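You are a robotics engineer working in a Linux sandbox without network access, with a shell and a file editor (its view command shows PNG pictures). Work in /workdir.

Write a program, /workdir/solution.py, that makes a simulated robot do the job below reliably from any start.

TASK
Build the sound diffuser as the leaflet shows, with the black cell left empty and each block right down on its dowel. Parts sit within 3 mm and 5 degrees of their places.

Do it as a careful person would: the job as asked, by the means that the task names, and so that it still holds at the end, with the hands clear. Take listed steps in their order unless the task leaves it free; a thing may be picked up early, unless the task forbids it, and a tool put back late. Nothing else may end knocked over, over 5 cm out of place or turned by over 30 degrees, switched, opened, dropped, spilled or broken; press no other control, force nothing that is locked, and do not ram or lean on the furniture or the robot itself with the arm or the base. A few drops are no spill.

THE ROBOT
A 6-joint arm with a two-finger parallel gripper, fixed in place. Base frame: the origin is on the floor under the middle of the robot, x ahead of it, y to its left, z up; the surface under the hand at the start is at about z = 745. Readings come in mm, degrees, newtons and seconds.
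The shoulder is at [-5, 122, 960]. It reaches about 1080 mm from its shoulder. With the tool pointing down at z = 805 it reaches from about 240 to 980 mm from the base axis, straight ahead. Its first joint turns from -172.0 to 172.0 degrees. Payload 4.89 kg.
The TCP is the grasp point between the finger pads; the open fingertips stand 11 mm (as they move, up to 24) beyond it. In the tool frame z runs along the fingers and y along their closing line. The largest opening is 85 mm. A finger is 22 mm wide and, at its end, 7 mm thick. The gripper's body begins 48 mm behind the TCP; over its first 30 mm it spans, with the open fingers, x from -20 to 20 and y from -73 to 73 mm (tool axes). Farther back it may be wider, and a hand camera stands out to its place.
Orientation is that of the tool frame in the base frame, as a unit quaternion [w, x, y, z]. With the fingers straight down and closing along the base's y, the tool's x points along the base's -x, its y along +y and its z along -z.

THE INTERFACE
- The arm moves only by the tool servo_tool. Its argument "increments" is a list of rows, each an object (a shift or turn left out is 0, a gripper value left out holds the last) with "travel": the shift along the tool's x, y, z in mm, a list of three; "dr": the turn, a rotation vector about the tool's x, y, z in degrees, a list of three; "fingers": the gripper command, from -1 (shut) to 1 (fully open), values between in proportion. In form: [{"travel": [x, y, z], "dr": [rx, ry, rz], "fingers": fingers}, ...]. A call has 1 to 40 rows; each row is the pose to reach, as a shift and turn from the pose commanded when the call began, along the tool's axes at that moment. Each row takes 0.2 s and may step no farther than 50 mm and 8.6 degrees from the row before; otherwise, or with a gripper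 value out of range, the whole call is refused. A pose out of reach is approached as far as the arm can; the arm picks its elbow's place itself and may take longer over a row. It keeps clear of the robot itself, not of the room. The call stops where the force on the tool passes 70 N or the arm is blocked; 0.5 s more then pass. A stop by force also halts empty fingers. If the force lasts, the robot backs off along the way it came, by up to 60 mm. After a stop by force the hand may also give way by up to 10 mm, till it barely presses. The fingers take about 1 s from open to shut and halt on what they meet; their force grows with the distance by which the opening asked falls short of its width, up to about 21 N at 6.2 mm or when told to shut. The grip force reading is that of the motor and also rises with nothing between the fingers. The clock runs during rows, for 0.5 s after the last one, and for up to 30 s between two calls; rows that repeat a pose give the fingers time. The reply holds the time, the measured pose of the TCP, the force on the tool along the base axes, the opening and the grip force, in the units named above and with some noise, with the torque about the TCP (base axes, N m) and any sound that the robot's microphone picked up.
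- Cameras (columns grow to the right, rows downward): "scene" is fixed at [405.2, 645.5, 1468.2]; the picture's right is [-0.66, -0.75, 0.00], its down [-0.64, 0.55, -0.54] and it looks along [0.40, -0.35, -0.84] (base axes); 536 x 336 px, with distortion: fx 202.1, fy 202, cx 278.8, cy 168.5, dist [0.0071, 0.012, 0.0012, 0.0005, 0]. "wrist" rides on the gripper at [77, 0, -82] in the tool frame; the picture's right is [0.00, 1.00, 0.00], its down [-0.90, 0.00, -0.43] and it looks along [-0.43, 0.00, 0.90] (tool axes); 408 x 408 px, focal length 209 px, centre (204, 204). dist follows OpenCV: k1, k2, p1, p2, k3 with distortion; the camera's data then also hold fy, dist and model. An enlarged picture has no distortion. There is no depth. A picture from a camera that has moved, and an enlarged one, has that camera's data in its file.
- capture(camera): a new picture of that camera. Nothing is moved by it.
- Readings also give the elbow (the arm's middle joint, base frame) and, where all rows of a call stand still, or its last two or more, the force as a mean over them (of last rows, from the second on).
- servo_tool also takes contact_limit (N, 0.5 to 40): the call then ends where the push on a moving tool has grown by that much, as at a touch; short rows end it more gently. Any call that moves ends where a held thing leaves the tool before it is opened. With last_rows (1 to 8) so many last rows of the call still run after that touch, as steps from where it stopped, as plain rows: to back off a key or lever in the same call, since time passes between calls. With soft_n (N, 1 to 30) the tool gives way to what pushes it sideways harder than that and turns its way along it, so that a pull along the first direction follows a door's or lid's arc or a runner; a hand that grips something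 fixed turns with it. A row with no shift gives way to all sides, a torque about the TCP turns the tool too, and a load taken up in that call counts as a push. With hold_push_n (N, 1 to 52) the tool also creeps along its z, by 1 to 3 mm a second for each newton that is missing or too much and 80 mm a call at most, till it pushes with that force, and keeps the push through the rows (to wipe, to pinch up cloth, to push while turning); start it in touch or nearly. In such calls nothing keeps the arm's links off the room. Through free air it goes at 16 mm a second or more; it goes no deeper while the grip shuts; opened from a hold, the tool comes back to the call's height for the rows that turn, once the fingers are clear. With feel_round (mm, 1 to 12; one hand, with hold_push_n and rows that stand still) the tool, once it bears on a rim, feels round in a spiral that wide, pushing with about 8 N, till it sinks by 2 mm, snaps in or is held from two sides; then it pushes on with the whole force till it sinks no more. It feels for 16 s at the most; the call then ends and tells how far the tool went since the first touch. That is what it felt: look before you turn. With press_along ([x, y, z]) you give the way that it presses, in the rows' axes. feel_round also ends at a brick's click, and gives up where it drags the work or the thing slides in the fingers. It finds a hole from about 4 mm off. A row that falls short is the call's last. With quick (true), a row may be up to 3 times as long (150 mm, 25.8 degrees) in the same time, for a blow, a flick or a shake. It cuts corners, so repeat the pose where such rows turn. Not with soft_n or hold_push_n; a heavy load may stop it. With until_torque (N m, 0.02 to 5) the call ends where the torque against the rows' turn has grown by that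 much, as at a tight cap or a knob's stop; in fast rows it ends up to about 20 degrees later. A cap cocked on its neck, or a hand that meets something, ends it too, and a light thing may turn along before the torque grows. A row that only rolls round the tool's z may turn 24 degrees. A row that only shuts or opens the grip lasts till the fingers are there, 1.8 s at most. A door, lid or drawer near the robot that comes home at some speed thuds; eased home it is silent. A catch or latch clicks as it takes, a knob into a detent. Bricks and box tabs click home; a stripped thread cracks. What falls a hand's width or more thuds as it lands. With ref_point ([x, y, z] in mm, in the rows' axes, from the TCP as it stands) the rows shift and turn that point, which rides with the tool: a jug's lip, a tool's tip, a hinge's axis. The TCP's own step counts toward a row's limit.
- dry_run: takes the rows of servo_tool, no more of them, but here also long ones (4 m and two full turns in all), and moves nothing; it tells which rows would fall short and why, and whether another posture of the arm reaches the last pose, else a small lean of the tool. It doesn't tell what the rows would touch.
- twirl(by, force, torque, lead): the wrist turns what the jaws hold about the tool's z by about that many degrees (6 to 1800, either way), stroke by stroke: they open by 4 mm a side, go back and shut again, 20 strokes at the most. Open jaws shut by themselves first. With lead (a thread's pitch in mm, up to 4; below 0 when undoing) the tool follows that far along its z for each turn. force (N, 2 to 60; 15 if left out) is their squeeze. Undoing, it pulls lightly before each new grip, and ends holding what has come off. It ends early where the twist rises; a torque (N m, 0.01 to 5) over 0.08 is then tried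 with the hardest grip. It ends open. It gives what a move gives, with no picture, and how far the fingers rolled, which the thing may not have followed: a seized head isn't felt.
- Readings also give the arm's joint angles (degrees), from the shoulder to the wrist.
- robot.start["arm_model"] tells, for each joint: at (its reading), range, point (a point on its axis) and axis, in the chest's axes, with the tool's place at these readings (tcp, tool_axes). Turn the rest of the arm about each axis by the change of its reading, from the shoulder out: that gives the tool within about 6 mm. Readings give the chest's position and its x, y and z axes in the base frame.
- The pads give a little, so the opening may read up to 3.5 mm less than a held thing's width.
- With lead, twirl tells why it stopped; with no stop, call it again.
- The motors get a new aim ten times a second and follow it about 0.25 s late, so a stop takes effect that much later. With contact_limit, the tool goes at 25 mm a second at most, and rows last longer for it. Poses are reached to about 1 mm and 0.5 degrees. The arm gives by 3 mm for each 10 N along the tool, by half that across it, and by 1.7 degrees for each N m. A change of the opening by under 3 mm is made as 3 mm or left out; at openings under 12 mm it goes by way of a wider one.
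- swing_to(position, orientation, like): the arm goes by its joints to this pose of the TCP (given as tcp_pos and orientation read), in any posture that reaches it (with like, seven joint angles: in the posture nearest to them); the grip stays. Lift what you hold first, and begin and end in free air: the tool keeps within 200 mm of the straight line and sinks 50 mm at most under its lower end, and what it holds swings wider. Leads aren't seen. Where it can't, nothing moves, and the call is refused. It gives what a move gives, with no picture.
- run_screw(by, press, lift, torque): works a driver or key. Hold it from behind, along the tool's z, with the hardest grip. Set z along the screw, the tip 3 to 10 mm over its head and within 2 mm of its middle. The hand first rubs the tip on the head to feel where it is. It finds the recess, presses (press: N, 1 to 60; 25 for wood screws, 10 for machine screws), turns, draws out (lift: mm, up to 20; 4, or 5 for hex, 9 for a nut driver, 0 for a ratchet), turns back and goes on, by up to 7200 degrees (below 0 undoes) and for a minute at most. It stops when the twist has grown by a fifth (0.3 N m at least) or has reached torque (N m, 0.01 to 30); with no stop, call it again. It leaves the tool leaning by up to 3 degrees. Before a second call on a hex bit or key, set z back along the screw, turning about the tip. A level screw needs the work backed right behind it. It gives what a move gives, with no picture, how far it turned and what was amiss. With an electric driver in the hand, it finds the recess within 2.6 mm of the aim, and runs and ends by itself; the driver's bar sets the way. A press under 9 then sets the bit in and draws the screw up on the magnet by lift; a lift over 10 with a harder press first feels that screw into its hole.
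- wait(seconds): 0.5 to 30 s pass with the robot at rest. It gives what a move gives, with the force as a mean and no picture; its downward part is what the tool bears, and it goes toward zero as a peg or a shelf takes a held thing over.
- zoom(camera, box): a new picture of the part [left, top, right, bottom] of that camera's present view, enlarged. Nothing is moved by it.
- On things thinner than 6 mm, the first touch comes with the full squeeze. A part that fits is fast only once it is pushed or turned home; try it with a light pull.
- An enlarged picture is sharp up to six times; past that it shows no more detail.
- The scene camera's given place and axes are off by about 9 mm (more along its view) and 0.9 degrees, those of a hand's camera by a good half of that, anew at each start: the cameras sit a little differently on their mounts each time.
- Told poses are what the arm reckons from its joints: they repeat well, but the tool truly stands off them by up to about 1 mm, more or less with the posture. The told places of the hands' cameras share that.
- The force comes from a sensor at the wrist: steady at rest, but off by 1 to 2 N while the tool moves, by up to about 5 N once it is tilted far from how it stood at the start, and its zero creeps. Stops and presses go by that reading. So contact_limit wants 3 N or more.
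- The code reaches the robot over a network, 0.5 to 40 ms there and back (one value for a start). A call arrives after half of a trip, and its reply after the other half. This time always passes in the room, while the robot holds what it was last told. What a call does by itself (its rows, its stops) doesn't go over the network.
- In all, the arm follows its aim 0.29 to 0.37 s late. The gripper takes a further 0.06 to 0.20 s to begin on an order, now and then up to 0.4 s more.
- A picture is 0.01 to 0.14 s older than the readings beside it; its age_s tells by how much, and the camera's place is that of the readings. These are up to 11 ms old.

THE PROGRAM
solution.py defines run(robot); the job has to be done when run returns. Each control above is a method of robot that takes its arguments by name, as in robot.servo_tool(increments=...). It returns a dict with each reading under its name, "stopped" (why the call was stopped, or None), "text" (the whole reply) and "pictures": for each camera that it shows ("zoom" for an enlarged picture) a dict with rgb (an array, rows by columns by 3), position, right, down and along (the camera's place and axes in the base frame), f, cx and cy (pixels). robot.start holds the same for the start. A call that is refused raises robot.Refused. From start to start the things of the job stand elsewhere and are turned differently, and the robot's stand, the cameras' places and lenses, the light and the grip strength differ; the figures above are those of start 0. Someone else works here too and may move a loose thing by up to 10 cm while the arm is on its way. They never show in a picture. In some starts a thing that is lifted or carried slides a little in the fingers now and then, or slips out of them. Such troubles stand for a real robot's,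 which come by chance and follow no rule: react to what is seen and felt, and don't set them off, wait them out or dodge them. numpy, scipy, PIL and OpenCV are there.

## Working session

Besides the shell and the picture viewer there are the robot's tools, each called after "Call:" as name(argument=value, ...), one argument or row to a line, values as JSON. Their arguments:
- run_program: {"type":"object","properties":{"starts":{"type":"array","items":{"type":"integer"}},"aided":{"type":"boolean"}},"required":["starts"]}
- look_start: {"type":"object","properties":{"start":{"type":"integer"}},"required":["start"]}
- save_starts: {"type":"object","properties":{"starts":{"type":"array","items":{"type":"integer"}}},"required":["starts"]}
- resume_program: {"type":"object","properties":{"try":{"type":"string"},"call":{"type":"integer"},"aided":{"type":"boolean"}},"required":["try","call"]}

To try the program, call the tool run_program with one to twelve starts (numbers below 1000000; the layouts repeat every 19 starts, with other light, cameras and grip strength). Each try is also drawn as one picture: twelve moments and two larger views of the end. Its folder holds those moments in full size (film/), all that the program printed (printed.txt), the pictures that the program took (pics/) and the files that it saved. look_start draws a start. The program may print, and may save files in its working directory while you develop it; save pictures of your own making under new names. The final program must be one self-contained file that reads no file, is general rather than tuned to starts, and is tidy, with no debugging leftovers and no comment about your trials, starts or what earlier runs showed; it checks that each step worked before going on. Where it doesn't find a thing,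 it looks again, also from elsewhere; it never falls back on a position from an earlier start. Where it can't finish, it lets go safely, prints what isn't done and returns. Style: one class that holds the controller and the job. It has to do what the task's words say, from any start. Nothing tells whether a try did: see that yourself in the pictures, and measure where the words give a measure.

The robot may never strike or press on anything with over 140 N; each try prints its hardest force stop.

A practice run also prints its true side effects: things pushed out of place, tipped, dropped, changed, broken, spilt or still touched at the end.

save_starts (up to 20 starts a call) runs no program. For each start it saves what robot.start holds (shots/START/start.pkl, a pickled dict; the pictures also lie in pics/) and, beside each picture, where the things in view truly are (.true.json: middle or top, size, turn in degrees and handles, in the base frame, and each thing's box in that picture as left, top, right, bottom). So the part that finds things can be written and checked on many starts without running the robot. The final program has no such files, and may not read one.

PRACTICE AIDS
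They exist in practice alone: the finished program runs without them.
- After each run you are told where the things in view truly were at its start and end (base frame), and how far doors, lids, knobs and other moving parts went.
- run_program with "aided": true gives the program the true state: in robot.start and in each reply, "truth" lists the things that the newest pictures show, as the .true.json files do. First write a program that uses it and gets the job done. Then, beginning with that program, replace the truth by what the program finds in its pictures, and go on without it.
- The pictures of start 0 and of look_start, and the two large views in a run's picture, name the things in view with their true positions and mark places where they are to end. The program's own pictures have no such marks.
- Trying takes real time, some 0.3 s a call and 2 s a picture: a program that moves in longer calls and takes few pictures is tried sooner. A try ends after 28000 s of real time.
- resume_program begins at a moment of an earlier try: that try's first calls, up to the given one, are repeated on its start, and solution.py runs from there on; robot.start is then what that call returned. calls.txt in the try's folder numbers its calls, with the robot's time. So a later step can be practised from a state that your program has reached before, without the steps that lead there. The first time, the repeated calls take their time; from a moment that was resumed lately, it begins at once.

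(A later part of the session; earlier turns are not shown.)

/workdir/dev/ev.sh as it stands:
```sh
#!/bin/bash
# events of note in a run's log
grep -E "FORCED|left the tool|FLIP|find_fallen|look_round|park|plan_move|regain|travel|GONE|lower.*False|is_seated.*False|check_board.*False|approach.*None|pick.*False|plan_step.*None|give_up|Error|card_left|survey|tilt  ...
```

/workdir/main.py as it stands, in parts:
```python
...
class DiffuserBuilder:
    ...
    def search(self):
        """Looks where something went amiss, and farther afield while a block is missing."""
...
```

Call:
run_program(
  starts=[15,16,6,8,2,7],
  aided=true,
)

```text
start 15: the program ran to its end; ended at 639 s after 322 calls; force stops 0; side effects: none; picture: runs/012_start15/film.png
truly, at the start (base frame, mm): diffuser board middle [260.0, 629.0, 759.0], turned 176.0 degrees; short diffuser block middle [410.0, 732.0, 760.0], turned 42.0 degrees; short diffuser block middle [215.0, 862.0, 760.0], turned 179.0 degrees; medium diffuser block middle [417.0, 657.0, 771.0], turned -178.0 degrees; short diffuser block middle [119.0, 737.0, 760.0], turned -93.0 degrees; long diffuser block middle [405.0, 573.0, 782.0], turned -26.0 degrees; short diffuser block middle [103.0, 596.0, 760.0], turned 151.0 degrees; long diffuser block middle [447.0, 839.0, 782.0], turned 158.0 degrees; medium diffuser block middle [138.0, 857.0, 771.0], turned -170.0 degrees; medium diffuser block middle [495.0, 757.0, 771.0], turned -147.0 degrees; longest diffuser block middle [17.0, 690.0, 793.0], turned -163.0 degrees; medium diffuser block middle [497.0, 566.0, 771.0], turned -139.0 degrees; longest diffuser block middle [28.0, 617.0, 793.0], turned -64.0 degrees; long diffuser block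 middle [610.0, 778.0, 782.0], turned 156.0 degrees; long diffuser block middle [1.0, 851.0, 782.0], turned 8.0 degrees; longest diffuser block middle [584.0, 684.0, 793.0], turned 61.0 degrees
truly, at the end (base frame, mm): diffuser board middle [261.0, 629.0, 759.0], turned 176.0 degrees; short diffuser block middle [236.0, 569.0, 775.0], turned 86.0 degrees; short diffuser block middle [285.0, 688.0, 775.0], turned 86.0 degrees; medium diffuser block middle [195.0, 572.0, 786.0], turned -94.0 degrees; short diffuser block middle [317.0, 563.0, 775.0], turned -94.0 degrees; long diffuser block middle [323.0, 645.0, 797.0], turned -4.0 degrees; short diffuser block middle [283.0, 648.0, 775.0], turned 176.0 degrees; long diffuser block middle [201.0, 654.0, 797.0], turned 176.0 degrees; medium diffuser block middle [198.0, 613.0, 786.0], turned 86.0 degrees; medium diffuser block middle [239.0, 610.0, 786.0], turned -94.0 degrees; longest diffuser block middle [320.0, 603.0, 808.0], turned 176.0 degrees; medium diffuser block middle [245.0, 691.0, 786.0], turned -94.0 degrees; longest diffuser block middle [242.0, 651.0, 808.0], turned -94.0 degrees; long diffuser block middle [204.0, 695.0, 797.0], turned 86.0 degrees; long diffuser block middle [277.0, 566.0, 797.0], turned -4.0 degrees; longest diffuser block middle [280.0, 606.0, 808.0], turned -4.0 degrees
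The diffuser is built.

start 16: the program ran to its end; ended at 764 s after 375 calls; force stops 0; side effects: none; picture: runs/012_start16/film.png
truly, at the start (base frame, mm): diffuser board middle [603.0, 414.0, 759.0], turned 134.0 degrees; short diffuser block middle [722.0, 582.0, 760.0], turned -85.0 degrees; short diffuser block middle [650.0, 562.0, 760.0], turned 139.0 degrees; medium diffuser block middle [780.0, 359.0, 771.0], turned 121.0 degrees; short diffuser block middle [590.0, 601.0, 760.0], turned 117.0 degrees; long diffuser block middle [676.0, 271.0, 782.0], turned 161.0 degrees; short diffuser block middle [435.0, 450.0, 760.0], turned 134.0 degrees; long diffuser block middle [860.0, 345.0, 782.0], turned 123.0 degrees; medium diffuser block middle [652.0, 694.0, 771.0], turned 100.0 degrees; medium diffuser block middle [730.0, 314.0, 771.0], turned 148.0 degrees; longest diffuser block middle [439.0, 586.0, 793.0], turned 164.0 degrees; medium diffuser block middle [690.0, 181.0, 771.0], turned 141.0 degrees; longest diffuser block middle [368.0, 547.0, 793.0], turned 44.0 degrees; long diffuser block middle [913.0, 219.0, 782.0], turned 53.0 degrees; long diffuser block middle [489.0, 804.0, 782.0], turned 9.0 degrees; longest diffuser block middle [774.0, 166.0, 793.0], turned 130.0 degrees
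truly, at the end (base frame, mm): diffuser board middle [604.0, 414.0, 759.0], turned 134.0 degrees; short diffuser block middle [602.0, 327.0, 775.0], turned -46.0 degrees; short diffuser block middle [662.0, 441.0, 775.0], turned -46.0 degrees; medium diffuser block middle [634.0, 472.0, 786.0], turned 44.0 degrees; short diffuser block middle [545.0, 386.0, 775.0], turned 134.0 degrees; long diffuser block middle [606.0, 501.0, 797.0], turned 134.0 degrees; short diffuser block middle [633.0, 414.0, 775.0], turned 134.0 degrees; long diffuser block middle [662.0, 384.0, 797.0], turned 134.0 degrees; medium diffuser block middle [575.0, 415.0, 786.0], turned 44.0 degrees; medium diffuser block middle [517.0, 415.0, 786.0], turned -136.0 degrees; longest diffuser block middle [604.0, 443.0, 808.0], turned 134.0 degrees; medium diffuser block middle [547.0, 443.0, 786.0], turned 44.0 degrees; longest diffuser block middle [632.0, 356.0, 808.0], turned 44.0 degrees; long diffuser block middle [574.0, 357.0, 797.0], turned 44.0 degrees; long diffuser block middle [576.0, 472.0, 797.0], turned 43.0 degrees; longest diffuser block middle [604.0, 385.0, 808.0], turned 44.0 degrees
The diffuser is built.

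start 6: the program ran to its end; ended at 986 s after 453 calls; force stops 0; side effects: dif block9 on the floor; picture: runs/012_start6/film.png
truly, at the start (base frame, mm): diffuser board middle [554.0, -456.0, 759.0], turned -66.0 degrees; short diffuser block middle [477.0, -267.0, 760.0], turned -173.0 degrees; short diffuser block middle [386.0, -535.0, 760.0], turned -146.0 degrees; medium diffuser block middle [661.0, -337.0, 771.0], turned -132.0 degrees; short diffuser block middle [431.0, -582.0, 760.0], turned -119.0 degrees; long diffuser block middle [716.0, -383.0, 782.0], turned -142.0 degrees; short diffuser block middle [505.0, -648.0, 760.0], turned -142.0 degrees; long diffuser block middle [576.0, -220.0, 782.0], turned -100.0 degrees; medium diffuser block middle [310.0, -436.0, 771.0], turned -83.0 degrees; medium diffuser block middle [686.0, -243.0, 771.0], turned -162.0 degrees; longest diffuser block middle [379.0, -653.0, 793.0], turned -156.0 degrees; medium diffuser block middle [750.0, -296.0, 771.0], turned -115.0 degrees; longest diffuser block middle [453.0, -688.0, 793.0], turned 112.0 degrees; long diffuser block middle [627.0, -141.0, 782.0], turned -107.0 degrees; long diffuser block middle [244.0, -660.0, 782.0], turned 167.0 degrees; longest diffuser block middle [843.0, -236.0, 793.0], turned -109.0 degrees
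truly, at the end (base frame, mm): diffuser board middle [554.0, -456.0, 759.0], turned -66.0 degrees; short diffuser block middle [527.0, -446.0, 775.0], turned -155.0 degrees; short diffuser block middle [489.0, -462.0, 775.0], turned -65.0 degrees; medium diffuser block middle [598.0, -503.0, 786.0], turned -155.0 degrees; short diffuser block middle [584.0, -375.0, 775.0], turned -156.0 degrees; long diffuser block middle [716.0, -383.0, 782.0], turned -142.0 degrees; short diffuser block middle [619.0, -449.0, 775.0], turned -156.0 degrees; long diffuser block middle [576.0, -220.0, 782.0], turned -100.0 degrees; medium diffuser block middle [582.0, -466.0, 786.0], turned 115.0 degrees; longest diffuser block middle [379.0, -653.0, 793.0], turned -156.0 degrees; medium diffuser block middle [506.0, -500.0, 786.0], turned -65.0 degrees; longest diffuser block middle [453.0, -688.0, 793.0], turned 112.0 degrees; long diffuser block middle [627.0, -141.0, 782.0], turned -107.0 degrees; long diffuser block middle [244.0, -660.0, 782.0], turned 167.0 degrees; longest diffuser block middle [843.0, -236.0, 793.0], turned -109.0 degrees
Not done: blocks still to be set: 1 medium, 4 long, 3 longest.

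start 8: the program crashed; ended at 55 s after 26 calls; force stops 0; side effects: none; picture: runs/012_start8/film.png
truly, at the start (base frame, mm): diffuser board middle [594.0, 254.0, 759.0], turned -4.0 degrees; short diffuser block middle [539.0, 432.0, 760.0], turned 101.0 degrees; short diffuser block middle [649.0, 83.0, 760.0], turned -110.0 degrees; medium diffuser block middle [819.0, 373.0, 771.0], turned -122.0 degrees; short diffuser block middle [840.0, 199.0, 760.0], turned -85.0 degrees; long diffuser block middle [739.0, 347.0, 782.0], turned -89.0 degrees; short diffuser block middle [768.0, 168.0, 760.0], turned 86.0 degrees; long diffuser block middle [619.0, 497.0, 782.0], turned -66.0 degrees; medium diffuser block middle [565.0, 65.0, 771.0], turned -107.0 degrees; medium diffuser block middle [709.0, 522.0, 771.0], turned -93.0 degrees; longest diffuser block middle [721.0, 16.0, 793.0], turned -102.0 degrees; medium diffuser block middle [789.0, 513.0, 771.0], turned -111.0 degrees; longest diffuser block middle [854.0, -4.0, 793.0], turned -86.0 degrees; long diffuser block middle [652.0, 614.0, 782.0], turned -114.0 degrees; long diffuser block middle [653.0, -53.0, 782.0], turned 118.0 degrees; longest diffuser block middle [815.0, 592.0, 793.0], turned 178.0 degrees
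truly, at the end (base frame, mm): diffuser board middle [594.0, 254.0, 759.0], turned -4.0 degrees; short diffuser block middle [539.0, 432.0, 760.0], turned 101.0 degrees; short diffuser block middle [649.0, 83.0, 760.0], turned -110.0 degrees; medium diffuser block middle [819.0, 373.0, 771.0], turned -122.0 degrees; short diffuser block middle [840.0, 199.0, 760.0], turned -85.0 degrees; long diffuser block middle [739.0, 347.0, 782.0], turned -89.0 degrees; short diffuser block middle [768.0, 168.0, 760.0], turned 86.0 degrees; long diffuser block middle [619.0, 497.0, 782.0], turned -66.0 degrees; medium diffuser block middle [565.0, 65.0, 771.0], turned -107.0 degrees; medium diffuser block middle [709.0, 522.0, 771.0], turned -93.0 degrees; longest diffuser block middle [721.0, 16.0, 793.0], turned -102.0 degrees; medium diffuser block middle [789.0, 513.0, 771.0], turned -111.0 degrees; longest diffuser block middle [854.0, -4.0, 793.0], turned -86.0 degrees; long diffuser block middle [652.0, 614.0, 782.0], turned -114.0 degrees; long diffuser block middle [653.0, -53.0, 782.0], turned 118.0 degrees; longest diffuser block middle [815.0, 592.0, 793.0], turned 178.0 degrees
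Traceback (most recent call last):
  File "solution.py", line 1864, in run
    try: _run(_Robot(robot))
         ~~~~^^^^^^^^^^^^^^^
  File "solution.py", line 1742, in run
    DiffuserBuilder(robot).work()
    ~~~~~~~~~~~~~~~~~~~~~~~~~~~^^
  File "solution.py", line 1733, in work
    undone = self.build()
  File "solution.py", line 1700, in build
    fault = self.prepare()
  File "solution.py", line 1687, in prepare
    reading = self.find_leaflet()
  File "solution.py", line 1794, in g
    try: r = f(self, *a, **k)
             ~^^^^^^^^^^^^^^^
  File "solution.py", line 908, in find_leaflet
    reading = self.spot_map(self.look())
  File "solution.py", line 1794, in g
    try: r = f(self, *a, **k)
             ~^^^^^^^^^^^^^^^
  File "solution.py", line 826, in spot_map
    reading = None if corners is None else self.read_map(view, corners)
                                           ~~~~~~~~~~~~~^^^^^^^^^^^^^^^
  File "solution.py", line 869, in read_map
    miss = self.leaflet_pose(reading)[1]
           ~~~~~~~~~~~~~~~~~^^^^^^^^^
  File "solution.py", line 1796, in g
    if not (quiet and quiet(r)): _log(name, '' if name in ('approach', 'pick', 'plan_move', 'measure_card') else _f(a), '->', _f(r), after(self, r, pre, *a) if after else '', f'cpu {_time.process_time() - t0:.1f}')
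                                                                                                                 ~~^^^
  File "solution.py", line 1756, in _f
    if isinstance(x, (tuple, list)): return '(' + ','.join(_f(y) for y in x[:6]) + ')'
                                                  ~~~~~~~~^^^^^^^^^^^^^^^^^^^^^^
  File "solution.py", line 1756, in <genexpr>
    if isinstance(x, (tuple, list)): return '(' + ','.join(_f(y) for y in x[:6]) + ')'
                                                           ~~^^^
  File "solution.py", line 1761, in _f
    if 'kinds' in d: return f'map[{x.kinds.tolist()} doubt {x.doubt:.3f}]'
                                                            ^^^^^^^
AttributeError: 'types.SimpleNamespace' object has no attribute 'doubt'

start 2: the program ran to its end; ended at 631 s after 316 calls; force stops 0; side effects: none; picture: runs/012_start2/film.png
truly, at the start (base frame, mm): diffuser board middle [759.0, 258.0, 759.0], turned -84.0 degrees; short diffuser block middle [490.0, 259.0, 760.0], turned -169.0 degrees; short diffuser block middle [613.0, 181.0, 760.0], turned -78.0 degrees; medium diffuser block middle [659.0, 409.0, 771.0], turned -115.0 degrees; short diffuser block middle [749.0, 115.0, 760.0], turned -83.0 degrees; long diffuser block middle [847.0, 419.0, 782.0], turned -68.0 degrees; short diffuser block middle [853.0, 117.0, 760.0], turned -90.0 degrees; long diffuser block middle [587.0, 461.0, 782.0], turned -119.0 degrees; medium diffuser block middle [591.0, 13.0, 771.0], turned -94.0 degrees; medium diffuser block middle [776.0, 404.0, 771.0], turned -16.0 degrees; longest diffuser block middle [719.0, 52.0, 793.0], turned -104.0 degrees; medium diffuser block middle [857.0, 511.0,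 771.0], turned -101.0 degrees; longest diffuser block middle [839.0, 23.0, 793.0], turned -57.0 degrees; long diffuser block middle [711.0, 610.0, 782.0], turned 166.0 degrees; long diffuser block middle [563.0, 115.0, 782.0], turned 73.0 degrees; longest diffuser block middle [536.0, 634.0, 793.0], turned 179.0 degrees
truly, at the end (base frame, mm): diffuser board middle [759.0, 258.0, 759.0], turned -84.0 degrees; short diffuser block middle [695.0, 271.0, 775.0], turned -173.0 degrees; short diffuser block middle [736.0, 275.0, 775.0], turned -86.0 degrees; medium diffuser block middle [782.0, 240.0, 786.0], turned 97.0 degrees; short diffuser block middle [822.0, 244.0, 775.0], turned 6.0 degrees; long diffuser block middle [818.0, 285.0, 797.0], turned 96.0 degrees; short diffuser block middle [813.0, 326.0, 775.0], turned -83.0 degrees; long diffuser block middle [731.0, 316.0, 797.0], turned -84.0 degrees; medium diffuser block middle [700.0, 231.0, 786.0], turned -83.0 degrees; medium diffuser block middle [786.0, 199.0, 786.0], turned -83.0 degrees; longest diffuser block middle [741.0, 235.0, 808.0], turned -83.0 degrees; medium diffuser block middle [827.0, 204.0, 786.0], turned 7.0 degrees; longest diffuser block middle [777.0, 280.0, 808.0], turned 7.0 degrees; long diffuser block middle [705.0, 190.0, 797.0], turned -174.0 degrees; long diffuser block middle [745.0, 194.0, 797.0], turned 6.0 degrees; longest diffuser block middle [772.0, 321.0, 808.0], turned 96.0 degrees
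The diffuser is built.

start 7: the program crashed; ended at 130 s after 56 calls; force stops 0; side effects: none; picture: runs/012_start7/film.png
truly, at the start (base frame, mm): diffuser board middle [758.0, 303.0, 759.0], turned -91.0 degrees; short diffuser block middle [595.0, 418.0, 760.0], turned -29.0 degrees; short diffuser block middle [574.0, 209.0, 760.0], turned -119.0 degrees; medium diffuser block middle [729.0, 452.0, 771.0], turned -47.0 degrees; short diffuser block middle [704.0, 151.0, 760.0], turned -69.0 degrees; long diffuser block middle [804.0, 439.0, 782.0], turned -105.0 degrees; short diffuser block middle [810.0, 166.0, 760.0], turned 97.0 degrees; long diffuser block middle [644.0, 497.0, 782.0], turned -93.0 degrees; medium diffuser block middle [486.0, 125.0, 771.0], turned 47.0 degrees; medium diffuser block middle [723.0, 548.0, 771.0], turned -86.0 degrees; longest diffuser block middle [699.0, 50.0, 793.0], turned -97.0 degrees; medium diffuser block middle [791.0, 528.0, 771.0], turned 91.0 degrees; longest diffuser block middle [781.0, 98.0, 793.0], turned -95.0 degrees; long diffuser block middle [645.0, 588.0, 782.0], turned -142.0 degrees; long diffuser block middle [519.0, 25.0, 782.0], turned -179.0 degrees; longest diffuser block middle [783.0, 609.0, 793.0], turned -101.0 degrees
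truly, at the end (base frame, mm): diffuser board middle [758.0, 303.0, 759.0], turned -91.0 degrees; short diffuser block middle [595.0, 418.0, 760.0], turned -29.0 degrees; short diffuser block middle [574.0, 209.0, 760.0], turned -119.0 degrees; medium diffuser block middle [729.0, 452.0, 771.0], turned -47.0 degrees; short diffuser block middle [479.0, 347.0, 760.0], turned -140.0 degrees; long diffuser block middle [804.0, 439.0, 782.0], turned -105.0 degrees; short diffuser block middle [810.0, 166.0, 760.0], turned 97.0 degrees; long diffuser block middle [644.0, 497.0, 782.0], turned -93.0 degrees; medium diffuser block middle [486.0, 125.0, 771.0], turned 47.0 degrees; medium diffuser block middle [723.0, 548.0, 771.0], turned -86.0 degrees; longest diffuser block middle [699.0, 50.0, 793.0], turned -97.0 degrees; medium diffuser block middle [791.0, 528.0, 771.0], turned 91.0 degrees; longest diffuser block middle [781.0, 98.0, 793.0], turned -95.0 degrees; long diffuser block middle [645.0, 588.0, 782.0], turned -142.0 degrees; long diffuser block middle [519.0, 25.0, 782.0], turned -179.0 degrees; longest diffuser block middle [783.0, 609.0, 793.0], turned -101.0 degrees
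Traceback (most recent call last):
  File "solution.py", line 1864, in run
    try: _run(_Robot(robot))
         ~~~~^^^^^^^^^^^^^^^
  File "solution.py", line 1742, in run
    DiffuserBuilder(robot).work()
    ~~~~~~~~~~~~~~~~~~~~~~~~~~~^^
  File "solution.py", line 1733, in work
    undone = self.build()
  File "solution.py", line 1722, in build
    self.park(grasp.purpose)
    ~~~~~~~~~^^^^^^^^^^^^^^^
  File "solution.py", line 1794, in g
    try: r = f(self, *a, **k)
             ~^^^^^^^^^^^^^^^
  File "solution.py", line 1672, in park
    self.let_go(-60 * self.aim[:3, 2])
    ~~~~~~~~~~~^^^^^^^^^^^^^^^^^^^^^^^
  File "solution.py", line 1625, in let_go
    self.line(self.within_reach(shifted(self.aim, away)))
    ~~~~~~~~~^^^^^^^^^^^^^^^^^^^^^^^^^^^^^^^^^^^^^^^^^^^^
  File "solution.py", line 362, in line
    return self.servo(self.leg(self.aim, goal, step, touch is None), opening, touch)
                      ~~~~~~~~^^^^^^^^^^^^^^^^^^^^^^^^^^^^^^^^^^^^^
  File "solution.py", line 347, in leg
    first, last = self.posture(start, 0), self.posture(goal, 0)
                                          ~~~~~~~~~~~~^^^^^^^^^
  File "solution.py", line 275, in posture
    centre = tool[:3, 3] - arm.hand * tool[:3, 2]
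             ~~~~^^^^^^^
TypeError: 'NoneType' object is not subscriptable
```

```bash
cd /workdir/dev; for s in 15 16 2; do echo "== $s"; ./ev.sh ../runs/012_start$s 200 | grep -v "card_left"; done; echo == 6; ./ev.sh ../runs/012_start6 200 | head -30; echo == 7; tail -42 ../runs/012_start7/log.txt | head -24 | cut -c1-250
```

```text
== 15
[ 29 48.9] survey () -> None leaflet (143.5,508.9,744.7 yaw -178.9 tilt 0.0) spots 49 missing []
[165 315.6] stop: stopped in row 7: the held thing left the tool; the commanded pose is now the measured one [404.9, 571.7, 922.3] F [-0.6, -0.7, -0.8] gap 5.5 
[165 315.6] pick -> False 
[169 321.8] travel ((223.3,425.7,954.7 yaw -141.1 tilt 135.0),60.00) -> False 
[173 328.8] look_round ([404.9 571.7 922.3],240) -> None missing [] placed 9 cpu 2.0
[180 342.5] stop: stopped in row 9: the held thing left the tool; the commanded pose is now the measured one [403.2, 571.0, 941.0] F [0.0, 0.2, -0.7] gap 5.1 ['heard: thud']
[180 342.5] pick -> False 
[182 344.9] travel ((221.9,424.7,954.7 yaw -141.0 tilt 135.0),60.00) -> False 
[188 356.0] look_round ([403.2 571. 941. ],240) -> None missing [] placed 9 cpu 1.9
[209 396.3] FORCED DROP of kind 2 at (202.1,694.1,906.3 yaw 176.0 tilt 169.8)
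[212 403.2] TRUTH new long diffuser block [ 82. 748. 765.] yaw 49.0 tilt 90
[218 417.5] look_round ([202.2 694.3 899.7],240) -> None missing [] placed 10 cpu 1.8
[220 421.8] see_blocks (view) -> None n=4 (was 5) fresh 1 GONE k2(94.7,736.8,781.7 yaw 50.3 tilt 0.0) 
[220 421.8] approach -> None 
[228 436.9] find_fallen (4 views,2,[ 94.69 736.79 764.66]) -> (82.5,748.2,765.1 yaw -100.0 tilt 90.7) FOUND true long d=[-0.51 -0.19 -0.08] dyaw=-31.0 tilt=90 [seen 0.96 col 1.00 edg 0.87 spill 0.00] 
[231 447.0] look_round ([ 94.69 736.79 781.66],240) -> None missing [] placed 10 cpu 3.7
[245 477.8] plan_move -> grasp[k2 for stand at (82.5,748.2,765.1 yaw -100.0 tilt 90.7) tool (58.1,769.4,775.5 yaw 140.1 tilt 149.2) lean -60 hold 26 open 60.0 cost 95] 
[258 511.3] park (stand) -> None 
[322 639.4] look_round ([260.95 628.46 744.68],280) -> None missing [] placed 15 cpu 1.6
== 16
[ 29 50.6] survey () -> None leaflet (393.4,401.5,744.2 yaw 134.6 tilt 0.0) spots 60 missing []
[ 64 120.7] FORCED DROP of kind 0 at (635.2,430.9,890.3 yaw -135.6 tilt 179.9)
[ 68 128.5] TRUTH new short diffuser block [675. 522. 765.] yaw 80.0 tilt 90
[ 70 132.8] travel ((405.8,355.2,954.2 yaw -163.7 tilt 135.0),60.00) -> False 
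[ 74 140.0] find_fallen (4 views,0,[634.2 422. 764.23]) -> (676.6,522.1,764.3 yaw -173.8 tilt 88.6) FOUND true short d=[-1.62 -0.07 0.74] dyaw=-16.2 tilt=90 [seen 0.98 col 1.00 edg 0.81 spill 0.00] cp
[ 76 149.5] look_round ([634.2 422. 890.2],240) -> None missing [] placed 2 cpu 5.9
[ 96 182.0] plan_move -> grasp[k0 for lie at (676.6,522.1,764.3 yaw -173.8 tilt 88.6) tool (675.9,522.0,792.7 yaw 168.4 tilt 178.6) lean 90 hold 14 open 60.0 cost 1] 
[105 210.0] TRUTH new short diffuser block [384. 702. 789.] yaw -25.0 tilt 92
[108 215.9] park (lie) -> None cpu 7.5
[108 215.9] plan_move -> grasp[k0 for stand at (383.5,701.1,764.2 yaw -178.2 tilt 90.0) tool (377.5,688.2,775.0 yaw -114.8 tilt 150.0) lean -60 hold 21 open 47.0 cost 112] cpu 1.9
[111 225.7] TRUTH new short diffuser block [384. 702. 765.] yaw -25.0 tilt 90
[122 255.4] park (stand) -> None 
[163 332.5] FORCED DROP of kind 1 at (689.6,391.6,902.4 yaw -89.4 tilt 179.9)
[166 337.8] TRUTH new medium diffuser block [722. 324. 765.] yaw -49.0 tilt 90
[168 342.0] travel ((436.0,344.6,954.2 yaw -166.7 tilt 135.0),60.00) -> False 
[172 349.2] see_blocks (view) -> None n=9 (was 10) fresh 0 GONE k1(722.4,321.8,770.2 yaw 42.2 tilt 0.0) 
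[172 349.2] find_fallen (4 views,1,[667.6 399.4 764.23]) -> (722.6,323.3,763.7 yaw -138.5 tilt 89.6) FOUND true medium d=[-0.56 0.66 1.32] dyaw=-0.5 tilt=90 [seen 1.00 col 0.98 edg 0.90 spill 0.00] cp
[175 361.8] look_round ([667.6 399.4 901.8],240) -> None missing [] placed 5 cpu 4.8
[203 419.4] plan_move -> grasp[k1 for stand at (722.6,323.3,763.7 yaw -138.5 tilt 89.6) tool (738.1,305.7,779.1 yaw 131.7 tilt 130.4) lean 40 hold 22 open 47.0 cost 103] 
[211 436.4] FORCED DROP of kind 1 at (616.3,575.9,905.6 yaw -92.5 tilt 166.5)
[212 441.6] park (stand) -> None 
[214 445.4] TRUTH new medium diffuser block [539. 666. 765.] yaw 108.0 tilt 90
[216 449.6] travel ((397.8,480.9,954.2 yaw -153.1 tilt 135.0),60.00) -> False 
[220 456.8] find_fallen (4 views,1,[610. 588.7 764.23]) -> (540.2,666.1,763.5 yaw 107.4 tilt 90.1) FOUND true medium d=[-1.25 -0.15 1.51] dyaw=0.6 tilt=90 [seen 0.98 col 0.99 edg 0.97 spill 0.00] cpu 
[222 464.9] find_hole (1 views,{kind=1,pose=(540.2,666.1,763.5 yaw 107.4 tilt 89.9),doubt=0.50}) -> True FLIP [0.95 0.3 0. ] 
[222 464.9] look_round ([610. 588.7 906.7],240) -> None missing [] placed 7 cpu 4.2
[222 464.9] plan_move -> grasp[k1 for lie at (540.2,666.1,763.5 yaw 107.4 tilt 89.9) tool (545.5,667.7,776.0 yaw -162.6 tilt 179.7) lean 90 hold 30 open 60.0 cost -16] 
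[231 487.7] TRUTH new medium diffuser block [553. 698. 792.] yaw 35.0 tilt 90
[234 493.7] park (lie) -> None cpu 4.0
[236 495.9] TRUTH new medium diffuser block [554. 699. 765.] yaw 35.0 tilt 90
[375 764.3] look_round ([604.17 413.31 744.24],280) -> None missing [] placed 15 cpu 1.6
== 2
[ 27 48.2] survey () -> None leaflet (893.2,123.3,745.9 yaw -89.6 tilt 0.0) spots 56 missing []
[ 73 135.3] see_blocks (view) -> None n=12 (was 12) fresh 1 NEW k0(775.5,110.0,760.9 yaw 0.7 tilt 0.0) GONE k0(853.5,115.2,760.9 yaw 0.3 tilt 0.0) 
[ 73 135.3] approach -> None cpu 1.6
[159 300.9] FORCED DROP of kind 2 at (772.0,301.5,926.5 yaw -121.0 tilt 180.0)
[162 306.5] TRUTH new long diffuser block [704. 317. 792.] yaw -116.0 tilt 100
[168 319.0] find_fallen (4 views,2,[759.2 279. 765.85]) -> (705.7,315.4,796.2 yaw 88.5 tilt 91.5) FOUND true long d=[-1.7 1.57 -4.17] dyaw=-24.5 tilt=100 [seen 1.00 col 1.00 edg 0.75 spill 0.02] cpu 2
[174 334.8] look_round ([759.2 279. 925.7],240) -> None missing [] placed 8 cpu 4.1
[174 334.8] plan_move -> grasp[k2 for lie at (705.7,315.4,796.2 yaw 88.5 tilt 91.5) tool (730.4,307.2,823.7 yaw -177.3 tilt 160.7) lean -90 hold 14 open 47.0 cost 51] 
[184 356.8] TRUTH new long diffuser block [776. 460. 789.] yaw -143.0 tilt 100
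[186 358.9] TRUTH new long diffuser block [776. 460. 776.] yaw -104.0 tilt 91
[187 360.4] lower ((777.3,460.1,765.9 yaw 32.7 tilt 90.0),10,((0,0))) -> False 
[189 366.4] TRUTH new long diffuser block [777. 462. 793.] yaw 33.0 tilt 90
[192 372.1] park (lie) -> None cpu 1.0
[194 375.2] TRUTH new long diffuser block [778. 462. 765.] yaw -77.0 tilt 90
[227 442.8] FORCED DROP of kind 2 at (732.9,316.1,925.9 yaw -173.7 tilt 179.9)
[236 462.5] find_fallen (4 views,2,[732.5 316.2 765.85]) -> (734.1,316.0,798.4 yaw -83.7 tilt 176.7) FOUND true long d=[-2.14 -0.05 -1.36] dyaw=-0.3 tilt=0 [seen 1.00 col 0.99 edg 0.90 spill 0.04] cpu
[236 462.5] find_hole (4 views,{kind=2,pose=(734.1,316.0,798.4 yaw -83.7 tilt 3.3),doubt=0.50}) -> True FLIP [-0.05 -0.02 1. ] 
[236 462.5] look_round ([732.5 316.2 917.9],240) -> None missing [] placed 11 cpu 3.9
[236 462.5] plan_move -> grasp[k2 for stand at (779.1,461.1,765.9 yaw 179.8 tilt 90.0) tool (780.4,455.0,783.1 yaw -77.4 tilt 150.0) lean -60 hold 26 open 60.0 cost 92] 
[249 498.6] park (stand) -> None 
[316 631.1] look_round ([759.19 256.34 745.86],280) -> None missing [] placed 15 cpu 1.5
== 6
[ 27 46.5] measure_card -> None card_left -339.5 
[ 27 46.5] survey () -> None leaflet (584.0,-657.4,745.3 yaw -134.0 tilt 0.0) spots 55 missing []
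[ 45 79.1] approach -> None cpu 1.5
[ 54 95.6] look_round ([ 506.15 -648.56 760.31],240) -> None missing [] placed 1 cpu 3.5
[118 204.2] FORCED DROP of kind 1 at (338.1,-445.4,903.8 yaw 22.5 tilt 179.9)
[121 207.6] TRUTH new medium diffuser block [ 256. -239. 124.] yaw -166.0 tilt 49
[123 211.7] TRUTH new medium diffuser block [ 402. -513. 20.] yaw -164.0 tilt 90
[127 218.6] find_fallen (4 views,1,[ 351.8 -450.6 765.31]) -> None last [seen 0.95 col 0.99 edg 0.79 spill 0.00] 
[127 218.6] look_round ([ 351.8 -450.6 904. ],240) -> None missing [1] placed 4 cpu 2.2
[135 233.7] find_fallen (4 views,1,[ 351.8 -450.6 765.31]) -> None last [seen 0.66 col 1.00 edg 0.47 spill 0.52] 
[135 233.7] look_round ([ 351.8 -450.6 904. ],320) -> None missing [1] placed 4 cpu 2.0
[143 248.6] find_fallen (4 views,1,[ 271.64 -447.01 765.31]) -> None last [seen 0.76 col 0.96 edg 0.17 spill 0.73] 
[143 248.6] look_round ([ 271.64 -447.01 745.32],320) -> None missing [1] placed 4 cpu 2.1
[147 257.1] travel ((-141.0,-30.7,1035.3 yaw 117.9 tilt 135.0),60.00) -> False 
[151 264.6] find_fallen (4 views,1,[ 403.55 -310.26 765.31]) -> None last [seen 0.90 col 0.82 edg 0.27 spill 0.41] 
[151 264.6] look_round ([ 403.55 -310.26 745.32],320) -> None missing [1] placed 4 cpu 2.7
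[159 280.9] find_fallen (4 views,1,[ 422.78 -592.8 765.31]) -> None last [seen 0.78 col 1.00 edg 0.70 spill 0.00] 
[159 280.9] look_round ([ 422.78 -592.8 745.32],320) -> None missing [1] placed 4 cpu 2.4
[167 296.6] find_fallen (4 views,1,[ 554.69 -456.05 765.31]) -> None last [seen 0.77 col 0.96 edg 0.93 spill 0.00] 
[167 296.6] look_round ([ 554.69 -456.05 745.32],320) -> None missing [1] placed 4 cpu 2.3
[175 313.9] find_fallen (4 views,1,[ 139.73 -583.76 765.31]) -> None last [seen 0.92 col 1.00 edg 0.13 spill 0.75] 
[175 313.9] look_round ([ 139.73 -583.76 745.32],320) -> None missing [1] placed 4 cpu 2.2
[183 331.7] find_fallen (4 views,1,[ 290.88 -729.55 765.31]) -> None last [seen 0.82 col 1.00 edg 0.14 spill 1.00] 
[183 331.7] look_round ([ 290.88 -729.55 745.32],320) -> None missing [1] placed 4 cpu 2.3
[191 350.0] find_fallen (4 views,1,[ 535.45 -173.51 765.31]) -> None last [seen 0.67 col 0.94 edg 0.40 spill 0.69] 
[191 350.0] look_round ([ 535.45 -173.51 745.32],320) -> None missing [1] placed 4 cpu 2.2
[199 365.9] find_fallen (4 views,1,[ 686.6 -319.3 765.31]) -> None last [seen 0.72 col 0.98 edg 0.80 spill 0.00] 
[199 365.9] look_round ([ 686.6 -319.3 745.32],320) -> None missing [1] placed 4 cpu 2.4
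[207 382.4] find_fallen (4 views,1,[667.36 -36.76 765.31]) -> None last [seen 0.85 col 0.92 edg 0.25 spill 0.45] 
[207 382.4] look_round ([667.36 -36.76 745.32],320) -> None missing [1] placed 4 cpu 2.1
== 7
[ 44   82.6]  plan_move  -> grasp[k0 for stand at (702.6,378.1,787.1 yaw -95.3 tilt 76.4) tool (709.1,374.6,813.0 yaw 43.4 tilt 158.4) lean -60 hold 16 open 60.0 cost 102]  cpu 4.7
[ 44   82.6] plan_step ((0,2)) -> grasp[k0 for stand at (702.6,378.1,787.1 yaw -95.3 tilt 76.4) tool (709.1,374.6,813.0 yaw 43.4 tilt 158.4) lean -60 hold 16 open 60.0 cost 102]  cpu 4.7
[ 47  103.1]  see_blocks (view) -> None n=15 (was 15) fresh 2  cpu 0.8
[ 49  110.6]  see_blocks (view) -> None n=15 (was 15) fresh 3  cpu 0.9
[ 49  110.6] approach  -> grasp[k0 for stand at (702.9,377.9,787.2 yaw -91.3 tilt 77.3) tool (710.0,374.4,812.9 yaw 44.3 tilt 157.2) lean -60 hold 16 open 60.0 cost 92]  cpu 8.0
[ 52  120.4] pick  -> True  cpu 0.0
[ 54  125.6]   TRUTH new short diffuser block [479. 347. 786.] yaw -140.0 tilt 0
[ 54  125.6]  check_grip () -> True change [-0.1  -0.06 -0.    0.07  0.31 -0.08] true short d=[ 0.77 -0.   -0.1 ] dyaw=0.1 tilt=0 [seen 1.00 col 0.99 edg 0.97 spill 0.06] cpu 0.3
[ 55  128.6]   stop: stopped in row 10: the force on the tool changed by as much as was asked; the commanded pose now lies on the r [458.8, 331.0, 769.5] F [1.1, 0.7, 0.4] gap 40.1 
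[ 55  128.6]  lower ((478.2,347.2,759.8 yaw -140.3 tilt 0.0),10,((0,0))) -> True  cpu 0.0
[ 56  129.7] Traceback (most recent call last):
  File "solution.py", line 1864, in run
    try: _run(_Robot(robot))
         ~~~~^^^^^^^^^^^^^^^
  File "solution.py", line 1742, in run
    DiffuserBuilder(robot).work()
    ~~~~~~~~~~~~~~~~~~~~~~~~~~~^^
  File "solution.py", line 1733, in work
    undone = self.build()
  File "solution.py", line 1722, in build
    self.park(grasp.purpose)
    ~~~~~~~~~^^^^^^^^^^^^^^^
  File "solution.py", line 1794, in g
    try: r = f(self, *a, **k)
```

```bash
cd /workdir/runs; for d in 00[5-9]_* 01*; do [ -f $d/log.txt ] && grep -B3 -A8 "left the tool" $d/log.txt | grep -E "left the tool|TRUTH new|approach  -> grasp|pick " | sed -E "s/stop: stopped in //; s/the commanded pose is now the measured one//; s/ +/ /g" | cut -c1-170 | sed "s/^/$d /"; done
```

```text
008_start1 [213 412.5] row 8: the held thing left the tool; [625.4, 54.6, 934.5] F [-0.2, -0.3, -0.1] gap 9.2 
008_start1 [213 412.5] pick (grasp[k3 at (625.7,54.5,794.2 yaw 2.2 tilt 0.0) tool (625.3,55.0,832.7 yaw 91.9 tilt 180.0) open 60.0 cost -37],fits_cell) -> False cpu 0.4
008_start1 [218 423.6] pick (grasp[k3 at (666.9,-10.5,794.2 yaw 73.1 tilt 0.0) tool (676.9,-13.6,832.7 yaw 70.1 tilt 180.0) open 60.0 cost -36],fits_cell) -> True cpu 0.4
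009_start16 [ 52 99.7] row 8: the held thing left the tool; [650.0, 561.3, 881.3] F [0.2, 0.0, -0.3] gap 9.2 
009_start16 [ 52 99.7] pick (grasp[k0 at (650.4,561.2,759.2 yaw 48.9 tilt 0.0) tool (649.8,560.5,774.7 yaw -130.0 tilt 180.0) open 60.0 cost -31],fits_cell) -> False cpu 0.3
009_start16 [ 54 103.5] TRUTH new short diffuser block [655. 577. 760.] yaw 129.0 tilt 0
009_start16 [ 57 111.4] pick (grasp[k0 at (721.4,581.7,759.2 yaw 5.0 tilt 0.0) tool (721.7,580.2,774.7 yaw -175.1 tilt 180.0) open 60.0 cost -29],fits_cell) -> True cpu 0.3
009_start16 [ 59 116.2] TRUTH new short diffuser block [546. 386. 798.] yaw -46.0 tilt 0
010_start10 [ 82 136.7] row 8: the held thing left the tool; [644.0, 72.2, 887.6] F [0.5, 0.3, -0.1] gap 7.6 
010_start10 [ 82 136.7] pick (grasp[k0 at (644.2,71.9,761.2 yaw 74.0 tilt 0.0) tool (643.5,71.9,781.2 yaw -106.3 tilt 180.0) open 60.0 cost -26],fits_cell) -> False cpu 0.2
010_start12 [207 414.9] row 9: the held thing left the tool; [479.3, -773.4, 947.3] F [-0.2, 0.1, -0.6] gap 19.3 ['heard: thud']
010_start12 [207 414.9] pick (grasp[k3 at (478.8,-773.1,793.5 yaw 14.9 tilt 0.0) tool (478.7,-773.6,832.0 yaw -165.4 tilt 180.0) open 60.0 cost -36],fits_cell) -> False cpu 0.3
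010_start12 [209 417.9] pick (grasp[k3 at (365.1,-667.0,793.5 yaw 70.5 tilt 0.0) tool (365.1,-667.0,832.0 yaw 160.5 tilt 180.0) open 60.0 cost -36],fits_cell) -> False cpu 0.2
010_start15 [104 188.5] pick (grasp[k0 at (-89.6,775.3,759.7 yaw 10.7 tilt 0.0) tool (-89.6,774.9,775.2 yaw 10.9 tilt 180.0) open 60.0 cost -31],parks) -> True cpu 0.4
010_start15 [105 190.2] row 6: the held thing left the tool; [-96.5, 676.1, 891.1] F [0.2, -1.1, 0.1] gap 17.9 ['heard: thud']
010_start7 [110 203.0] row 9: the held thing left the tool; [728.4, 452.7, 900.3] F [-0.6, -0.2, 0.5] gap 0.0 
010_start7 [110 203.0] pick (grasp[k1 at (728.5,452.8,770.9 yaw 43.0 tilt 0.0) tool (729.0,453.3,787.4 yaw -46.9 tilt 180.0) open 60.0 cost -35],fits_cell) -> False cpu 0.4
010_start7 [112 209.0] TRUTH new medium diffuser block [749. 433. 765.] yaw 99.0 tilt 90
010_start7 [112 209.0] TRUTH new long diffuser block [807. 440. 782.] yaw -102.0 tilt 0
010_start7 [115 217.3] pick (grasp[k1 at (722.6,549.4,770.9 yaw 4.0 tilt 0.0) tool (722.7,549.3,787.4 yaw -176.6 tilt 180.0) open 60.0 cost -32],fits_cell) -> True cpu 0.4
010_start8 [226 470.5] pick (grasp[k3 at (815.2,592.4,793.1 yaw -1.6 tilt 0.0) tool (810.7,592.7,834.2 yaw 176.1 tilt 160.0) open 60.0 cost -17],fits_cell) -> True cpu 0.5
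010_start8 [227 472.3] row 7: the held thing left the tool; [723.7, 478.5, 950.2] F [-0.1, 0.4, 0.0] gap 15.9 ['heard: thud']
010_start8 [229 476.0] TRUTH new longest diffuser block [761. 525. 793.] yaw 160.0 tilt 0
010_start9 [177 320.4] pick (grasp[k2 at (585.9,549.2,782.4 yaw 8.1 tilt 0.0) tool (585.5,548.5,809.9 yaw 98.1 tilt 180.0) open 60.0 cost -37],fits_cell) -> True cpu 0.3
010_start9 [178 322.4] row 7: the held thing left the tool; [564.8, 396.7, 925.9] F [-0.3, -0.1, 0.7] gap 11.2 ['heard: thud']
010_start9 [180 325.9] TRUTH new long diffuser block [591. 434. 783.] yaw -95.0 tilt 61
010_start9 [183 334.2] pick (grasp[k2 at (731.7,488.2,782.4 yaw 78.0 tilt 0.0) tool (732.0,487.5,809.9 yaw 78.2 tilt 180.0) open 60.0 cost -36],fits_cell) -> True cpu 0.3
011_start10 [242 482.0] approach -> grasp[k1 for (3, 0) at (474.3,449.9,766.0 yaw -118.5 tilt 90.2) tool (488.7,421.5,772.1 yaw 117.4 tilt 119.8) lean 30 hold 16 open 60.0 cost 98] c
011_start10 [245 489.5] row 8: the held thing left the tool; [488.6, 421.0, 878.2] F [0.0, 0.8, -2.2] gap 14.4 
011_start10 [245 489.5] pick -> False cpu 0.0
011_start10 [248 493.5] TRUTH new medium diffuser block [374. 434. 765.] yaw 77.0 tilt 90
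011_start10 [341 683.0] approach -> grasp[k2 for (3, 2) at (468.2,-57.5,783.1 yaw 48.6 tilt 0.0) tool (468.2,-57.5,810.6 yaw -131.4 tilt 180.0) lean 0 hold 32 open 60.0 cost -19] cpu
011_start10 [344 690.4] pick -> True cpu 0.0
011_start10 [345 693.2] row 12: the held thing left the tool; [626.4, 158.9, 927.4] F [0.9, 0.4, 0.3] gap 0.0 ['heard: thud']
011_start10 [347 696.4] TRUTH new long diffuser block [593. 113. 782.] yaw 158.0 tilt 0
011_start14 [227 456.1] approach -> grasp[k1 for stand at (923.9,522.5,771.8 yaw 75.6 tilt 0.0) tool (901.3,528.2,795.3 yaw 165.6 tilt 140.0) lean 40 hold 15 open 53.0 cost 88] cpu 1
011_start14 [230 464.3] row 9: the held thing left the tool; [901.1, 528.5, 911.4] F [1.4, 1.0, -2.5] gap 20.5 ['heard: thud']
011_start14 [230 464.3] pick -> False cpu 0.0
011_start14 [232 468.7] TRUTH new long diffuser block [790. 477. 782.] yaw -81.0 tilt 0
011_start14 [232 468.7] TRUTH new medium diffuser block [778. 546. 765.] yaw -113.0 tilt 90
011_start14 [415 868.4] approach -> grasp[k2 for stand at (728.7,81.3,764.4 yaw 0.4 tilt 90.1) tool (727.9,122.1,773.9 yaw -92.5 tilt 139.8) lean 50 hold 17 open 60.0 cost 100] cpu 1
011_start14 [419 876.9] row 9: the held thing left the tool; [727.6, 122.0, 893.2] F [1.4, -1.7, 1.9] gap 5.9 
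011_start14 [419 876.9] pick -> False cpu 0.0
011_start14 [422 880.5] TRUTH new longest diffuser block [796. 93. 793.] yaw -51.0 tilt 0
011_start14 [422 880.5] TRUTH new long diffuser block [738. 122. 765.] yaw -119.0 tilt 90
012_start15 [162 308.6] approach -> grasp[k2 for (2, 0) at (405.4,572.6,781.7 yaw 63.8 tilt 0.0) tool (405.4,572.6,825.2 yaw -26.2 tilt 180.0) lean 0 hold 16 open 60.0 cost -10] cpu 
012_start15 [165 315.6] row 7: the held thing left the tool; [404.9, 571.7, 922.3] F [-0.6, -0.7, -0.8] gap 5.5 
012_start15 [165 315.6] pick -> False cpu 0.0
012_start15 [177 335.4] approach -> grasp[k2 for (2, 0) at (403.4,571.4,781.7 yaw 62.4 tilt 0.0) tool (403.4,571.4,825.2 yaw 152.4 tilt 180.0) lean 0 hold 16 open 60.0 cost -10] cpu 
012_start15 [180 342.5] row 9: the held thing left the tool; [403.2, 571.0, 941.0] F [0.0, 0.2, -0.7] gap 5.1 ['heard: thud']
012_start15 [180 342.5] pick -> False cpu 0.0
012_start15 [182 344.9] TRUTH new long diffuser block [403. 571. 782.] yaw -28.0 tilt 0
```

```bash
cd /workdir/dev; cat > slips.py <<'EOF'
import re,glob,sys,collections
T=collections.defaultdict(lambda:[0,0,0])
for f in sorted(glob.glob('/workdir/runs/%s/log.txt'%sys.argv[1])):
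    cur=None; ev=[]
    for l in open(f):
        m=re.search(r'approach  -> grasp\[k(\d).* lean (-?\d+) hold (\d+)',l)
        if m: cur=(int(m[1]),abs(int(m[2]))>35,int(m[3])); T[cur[2]//5*5][0]+=1; first=True
        if 'left the tool' in l: T[cur[2]//5*5][1]+=1; ev.append(('DROP',cur,l[1:4]))
        m=re.search(r'check_grip.* change \[([^\]]*)\]',l)
        if m:
            v=[float(x) for x in m[1].split()]
            if abs(v[2])>2.5 or abs(v[0])>2.5 or abs(v[4])>3: T[cur[2]//5*5][2]+=1; ev.append(('slide',cur,l[1:4],v[0],v[2],v[4]))
    print(f.split('/')[-2],ev)
print('hold: picks, drops, slides',sorted(T.items()))
EOF
python3 slips.py '01[1-9]*'
```

```text
011_start10 [('DROP', (1, False, 16), '245'), ('slide', (2, False, 32), '312', -0.26, 3.97, 0.62), ('DROP', (2, False, 32), '345')]
011_start14 [('slide', (1, False, 19), '219', -0.31, 2.99, -2.51), ('DROP', (1, True, 15), '230'), ('DROP', (2, True, 17), '419'), ('slide', (2, True, 26), '455', -0.6, 3.06, -1.79), ('slide', (2, False, 32), '562', -1.33, 2.97, 0.73)]
011_start17 []
011_start5 []
012_start15 [('slide', (0, False, 22), ' 82', -0.02, 11.11, -2.07), ('slide', (1, False, 32), '113', -0.77, 3.13, -3.5), ('DROP', (2, False, 16), '165'), ('DROP', (2, False, 16), '180')]
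012_start16 [('slide', (0, True, 14), '105', 0.73, 2.64, 1.2), ('slide', (1, False, 30), '243', 0.15, 6.43, 0.72)]
012_start2 [('slide', (2, True, 14), '184', 0.38, 3.72, -10.35)]
012_start6 []
012_start7 []
012_start8 []
hold: picks, drops, slides [(10, [4, 0, 2]), (15, [34, 5, 1]), (20, [32, 0, 1]), (25, [4, 0, 1]), (30, [78, 1, 4])]
```

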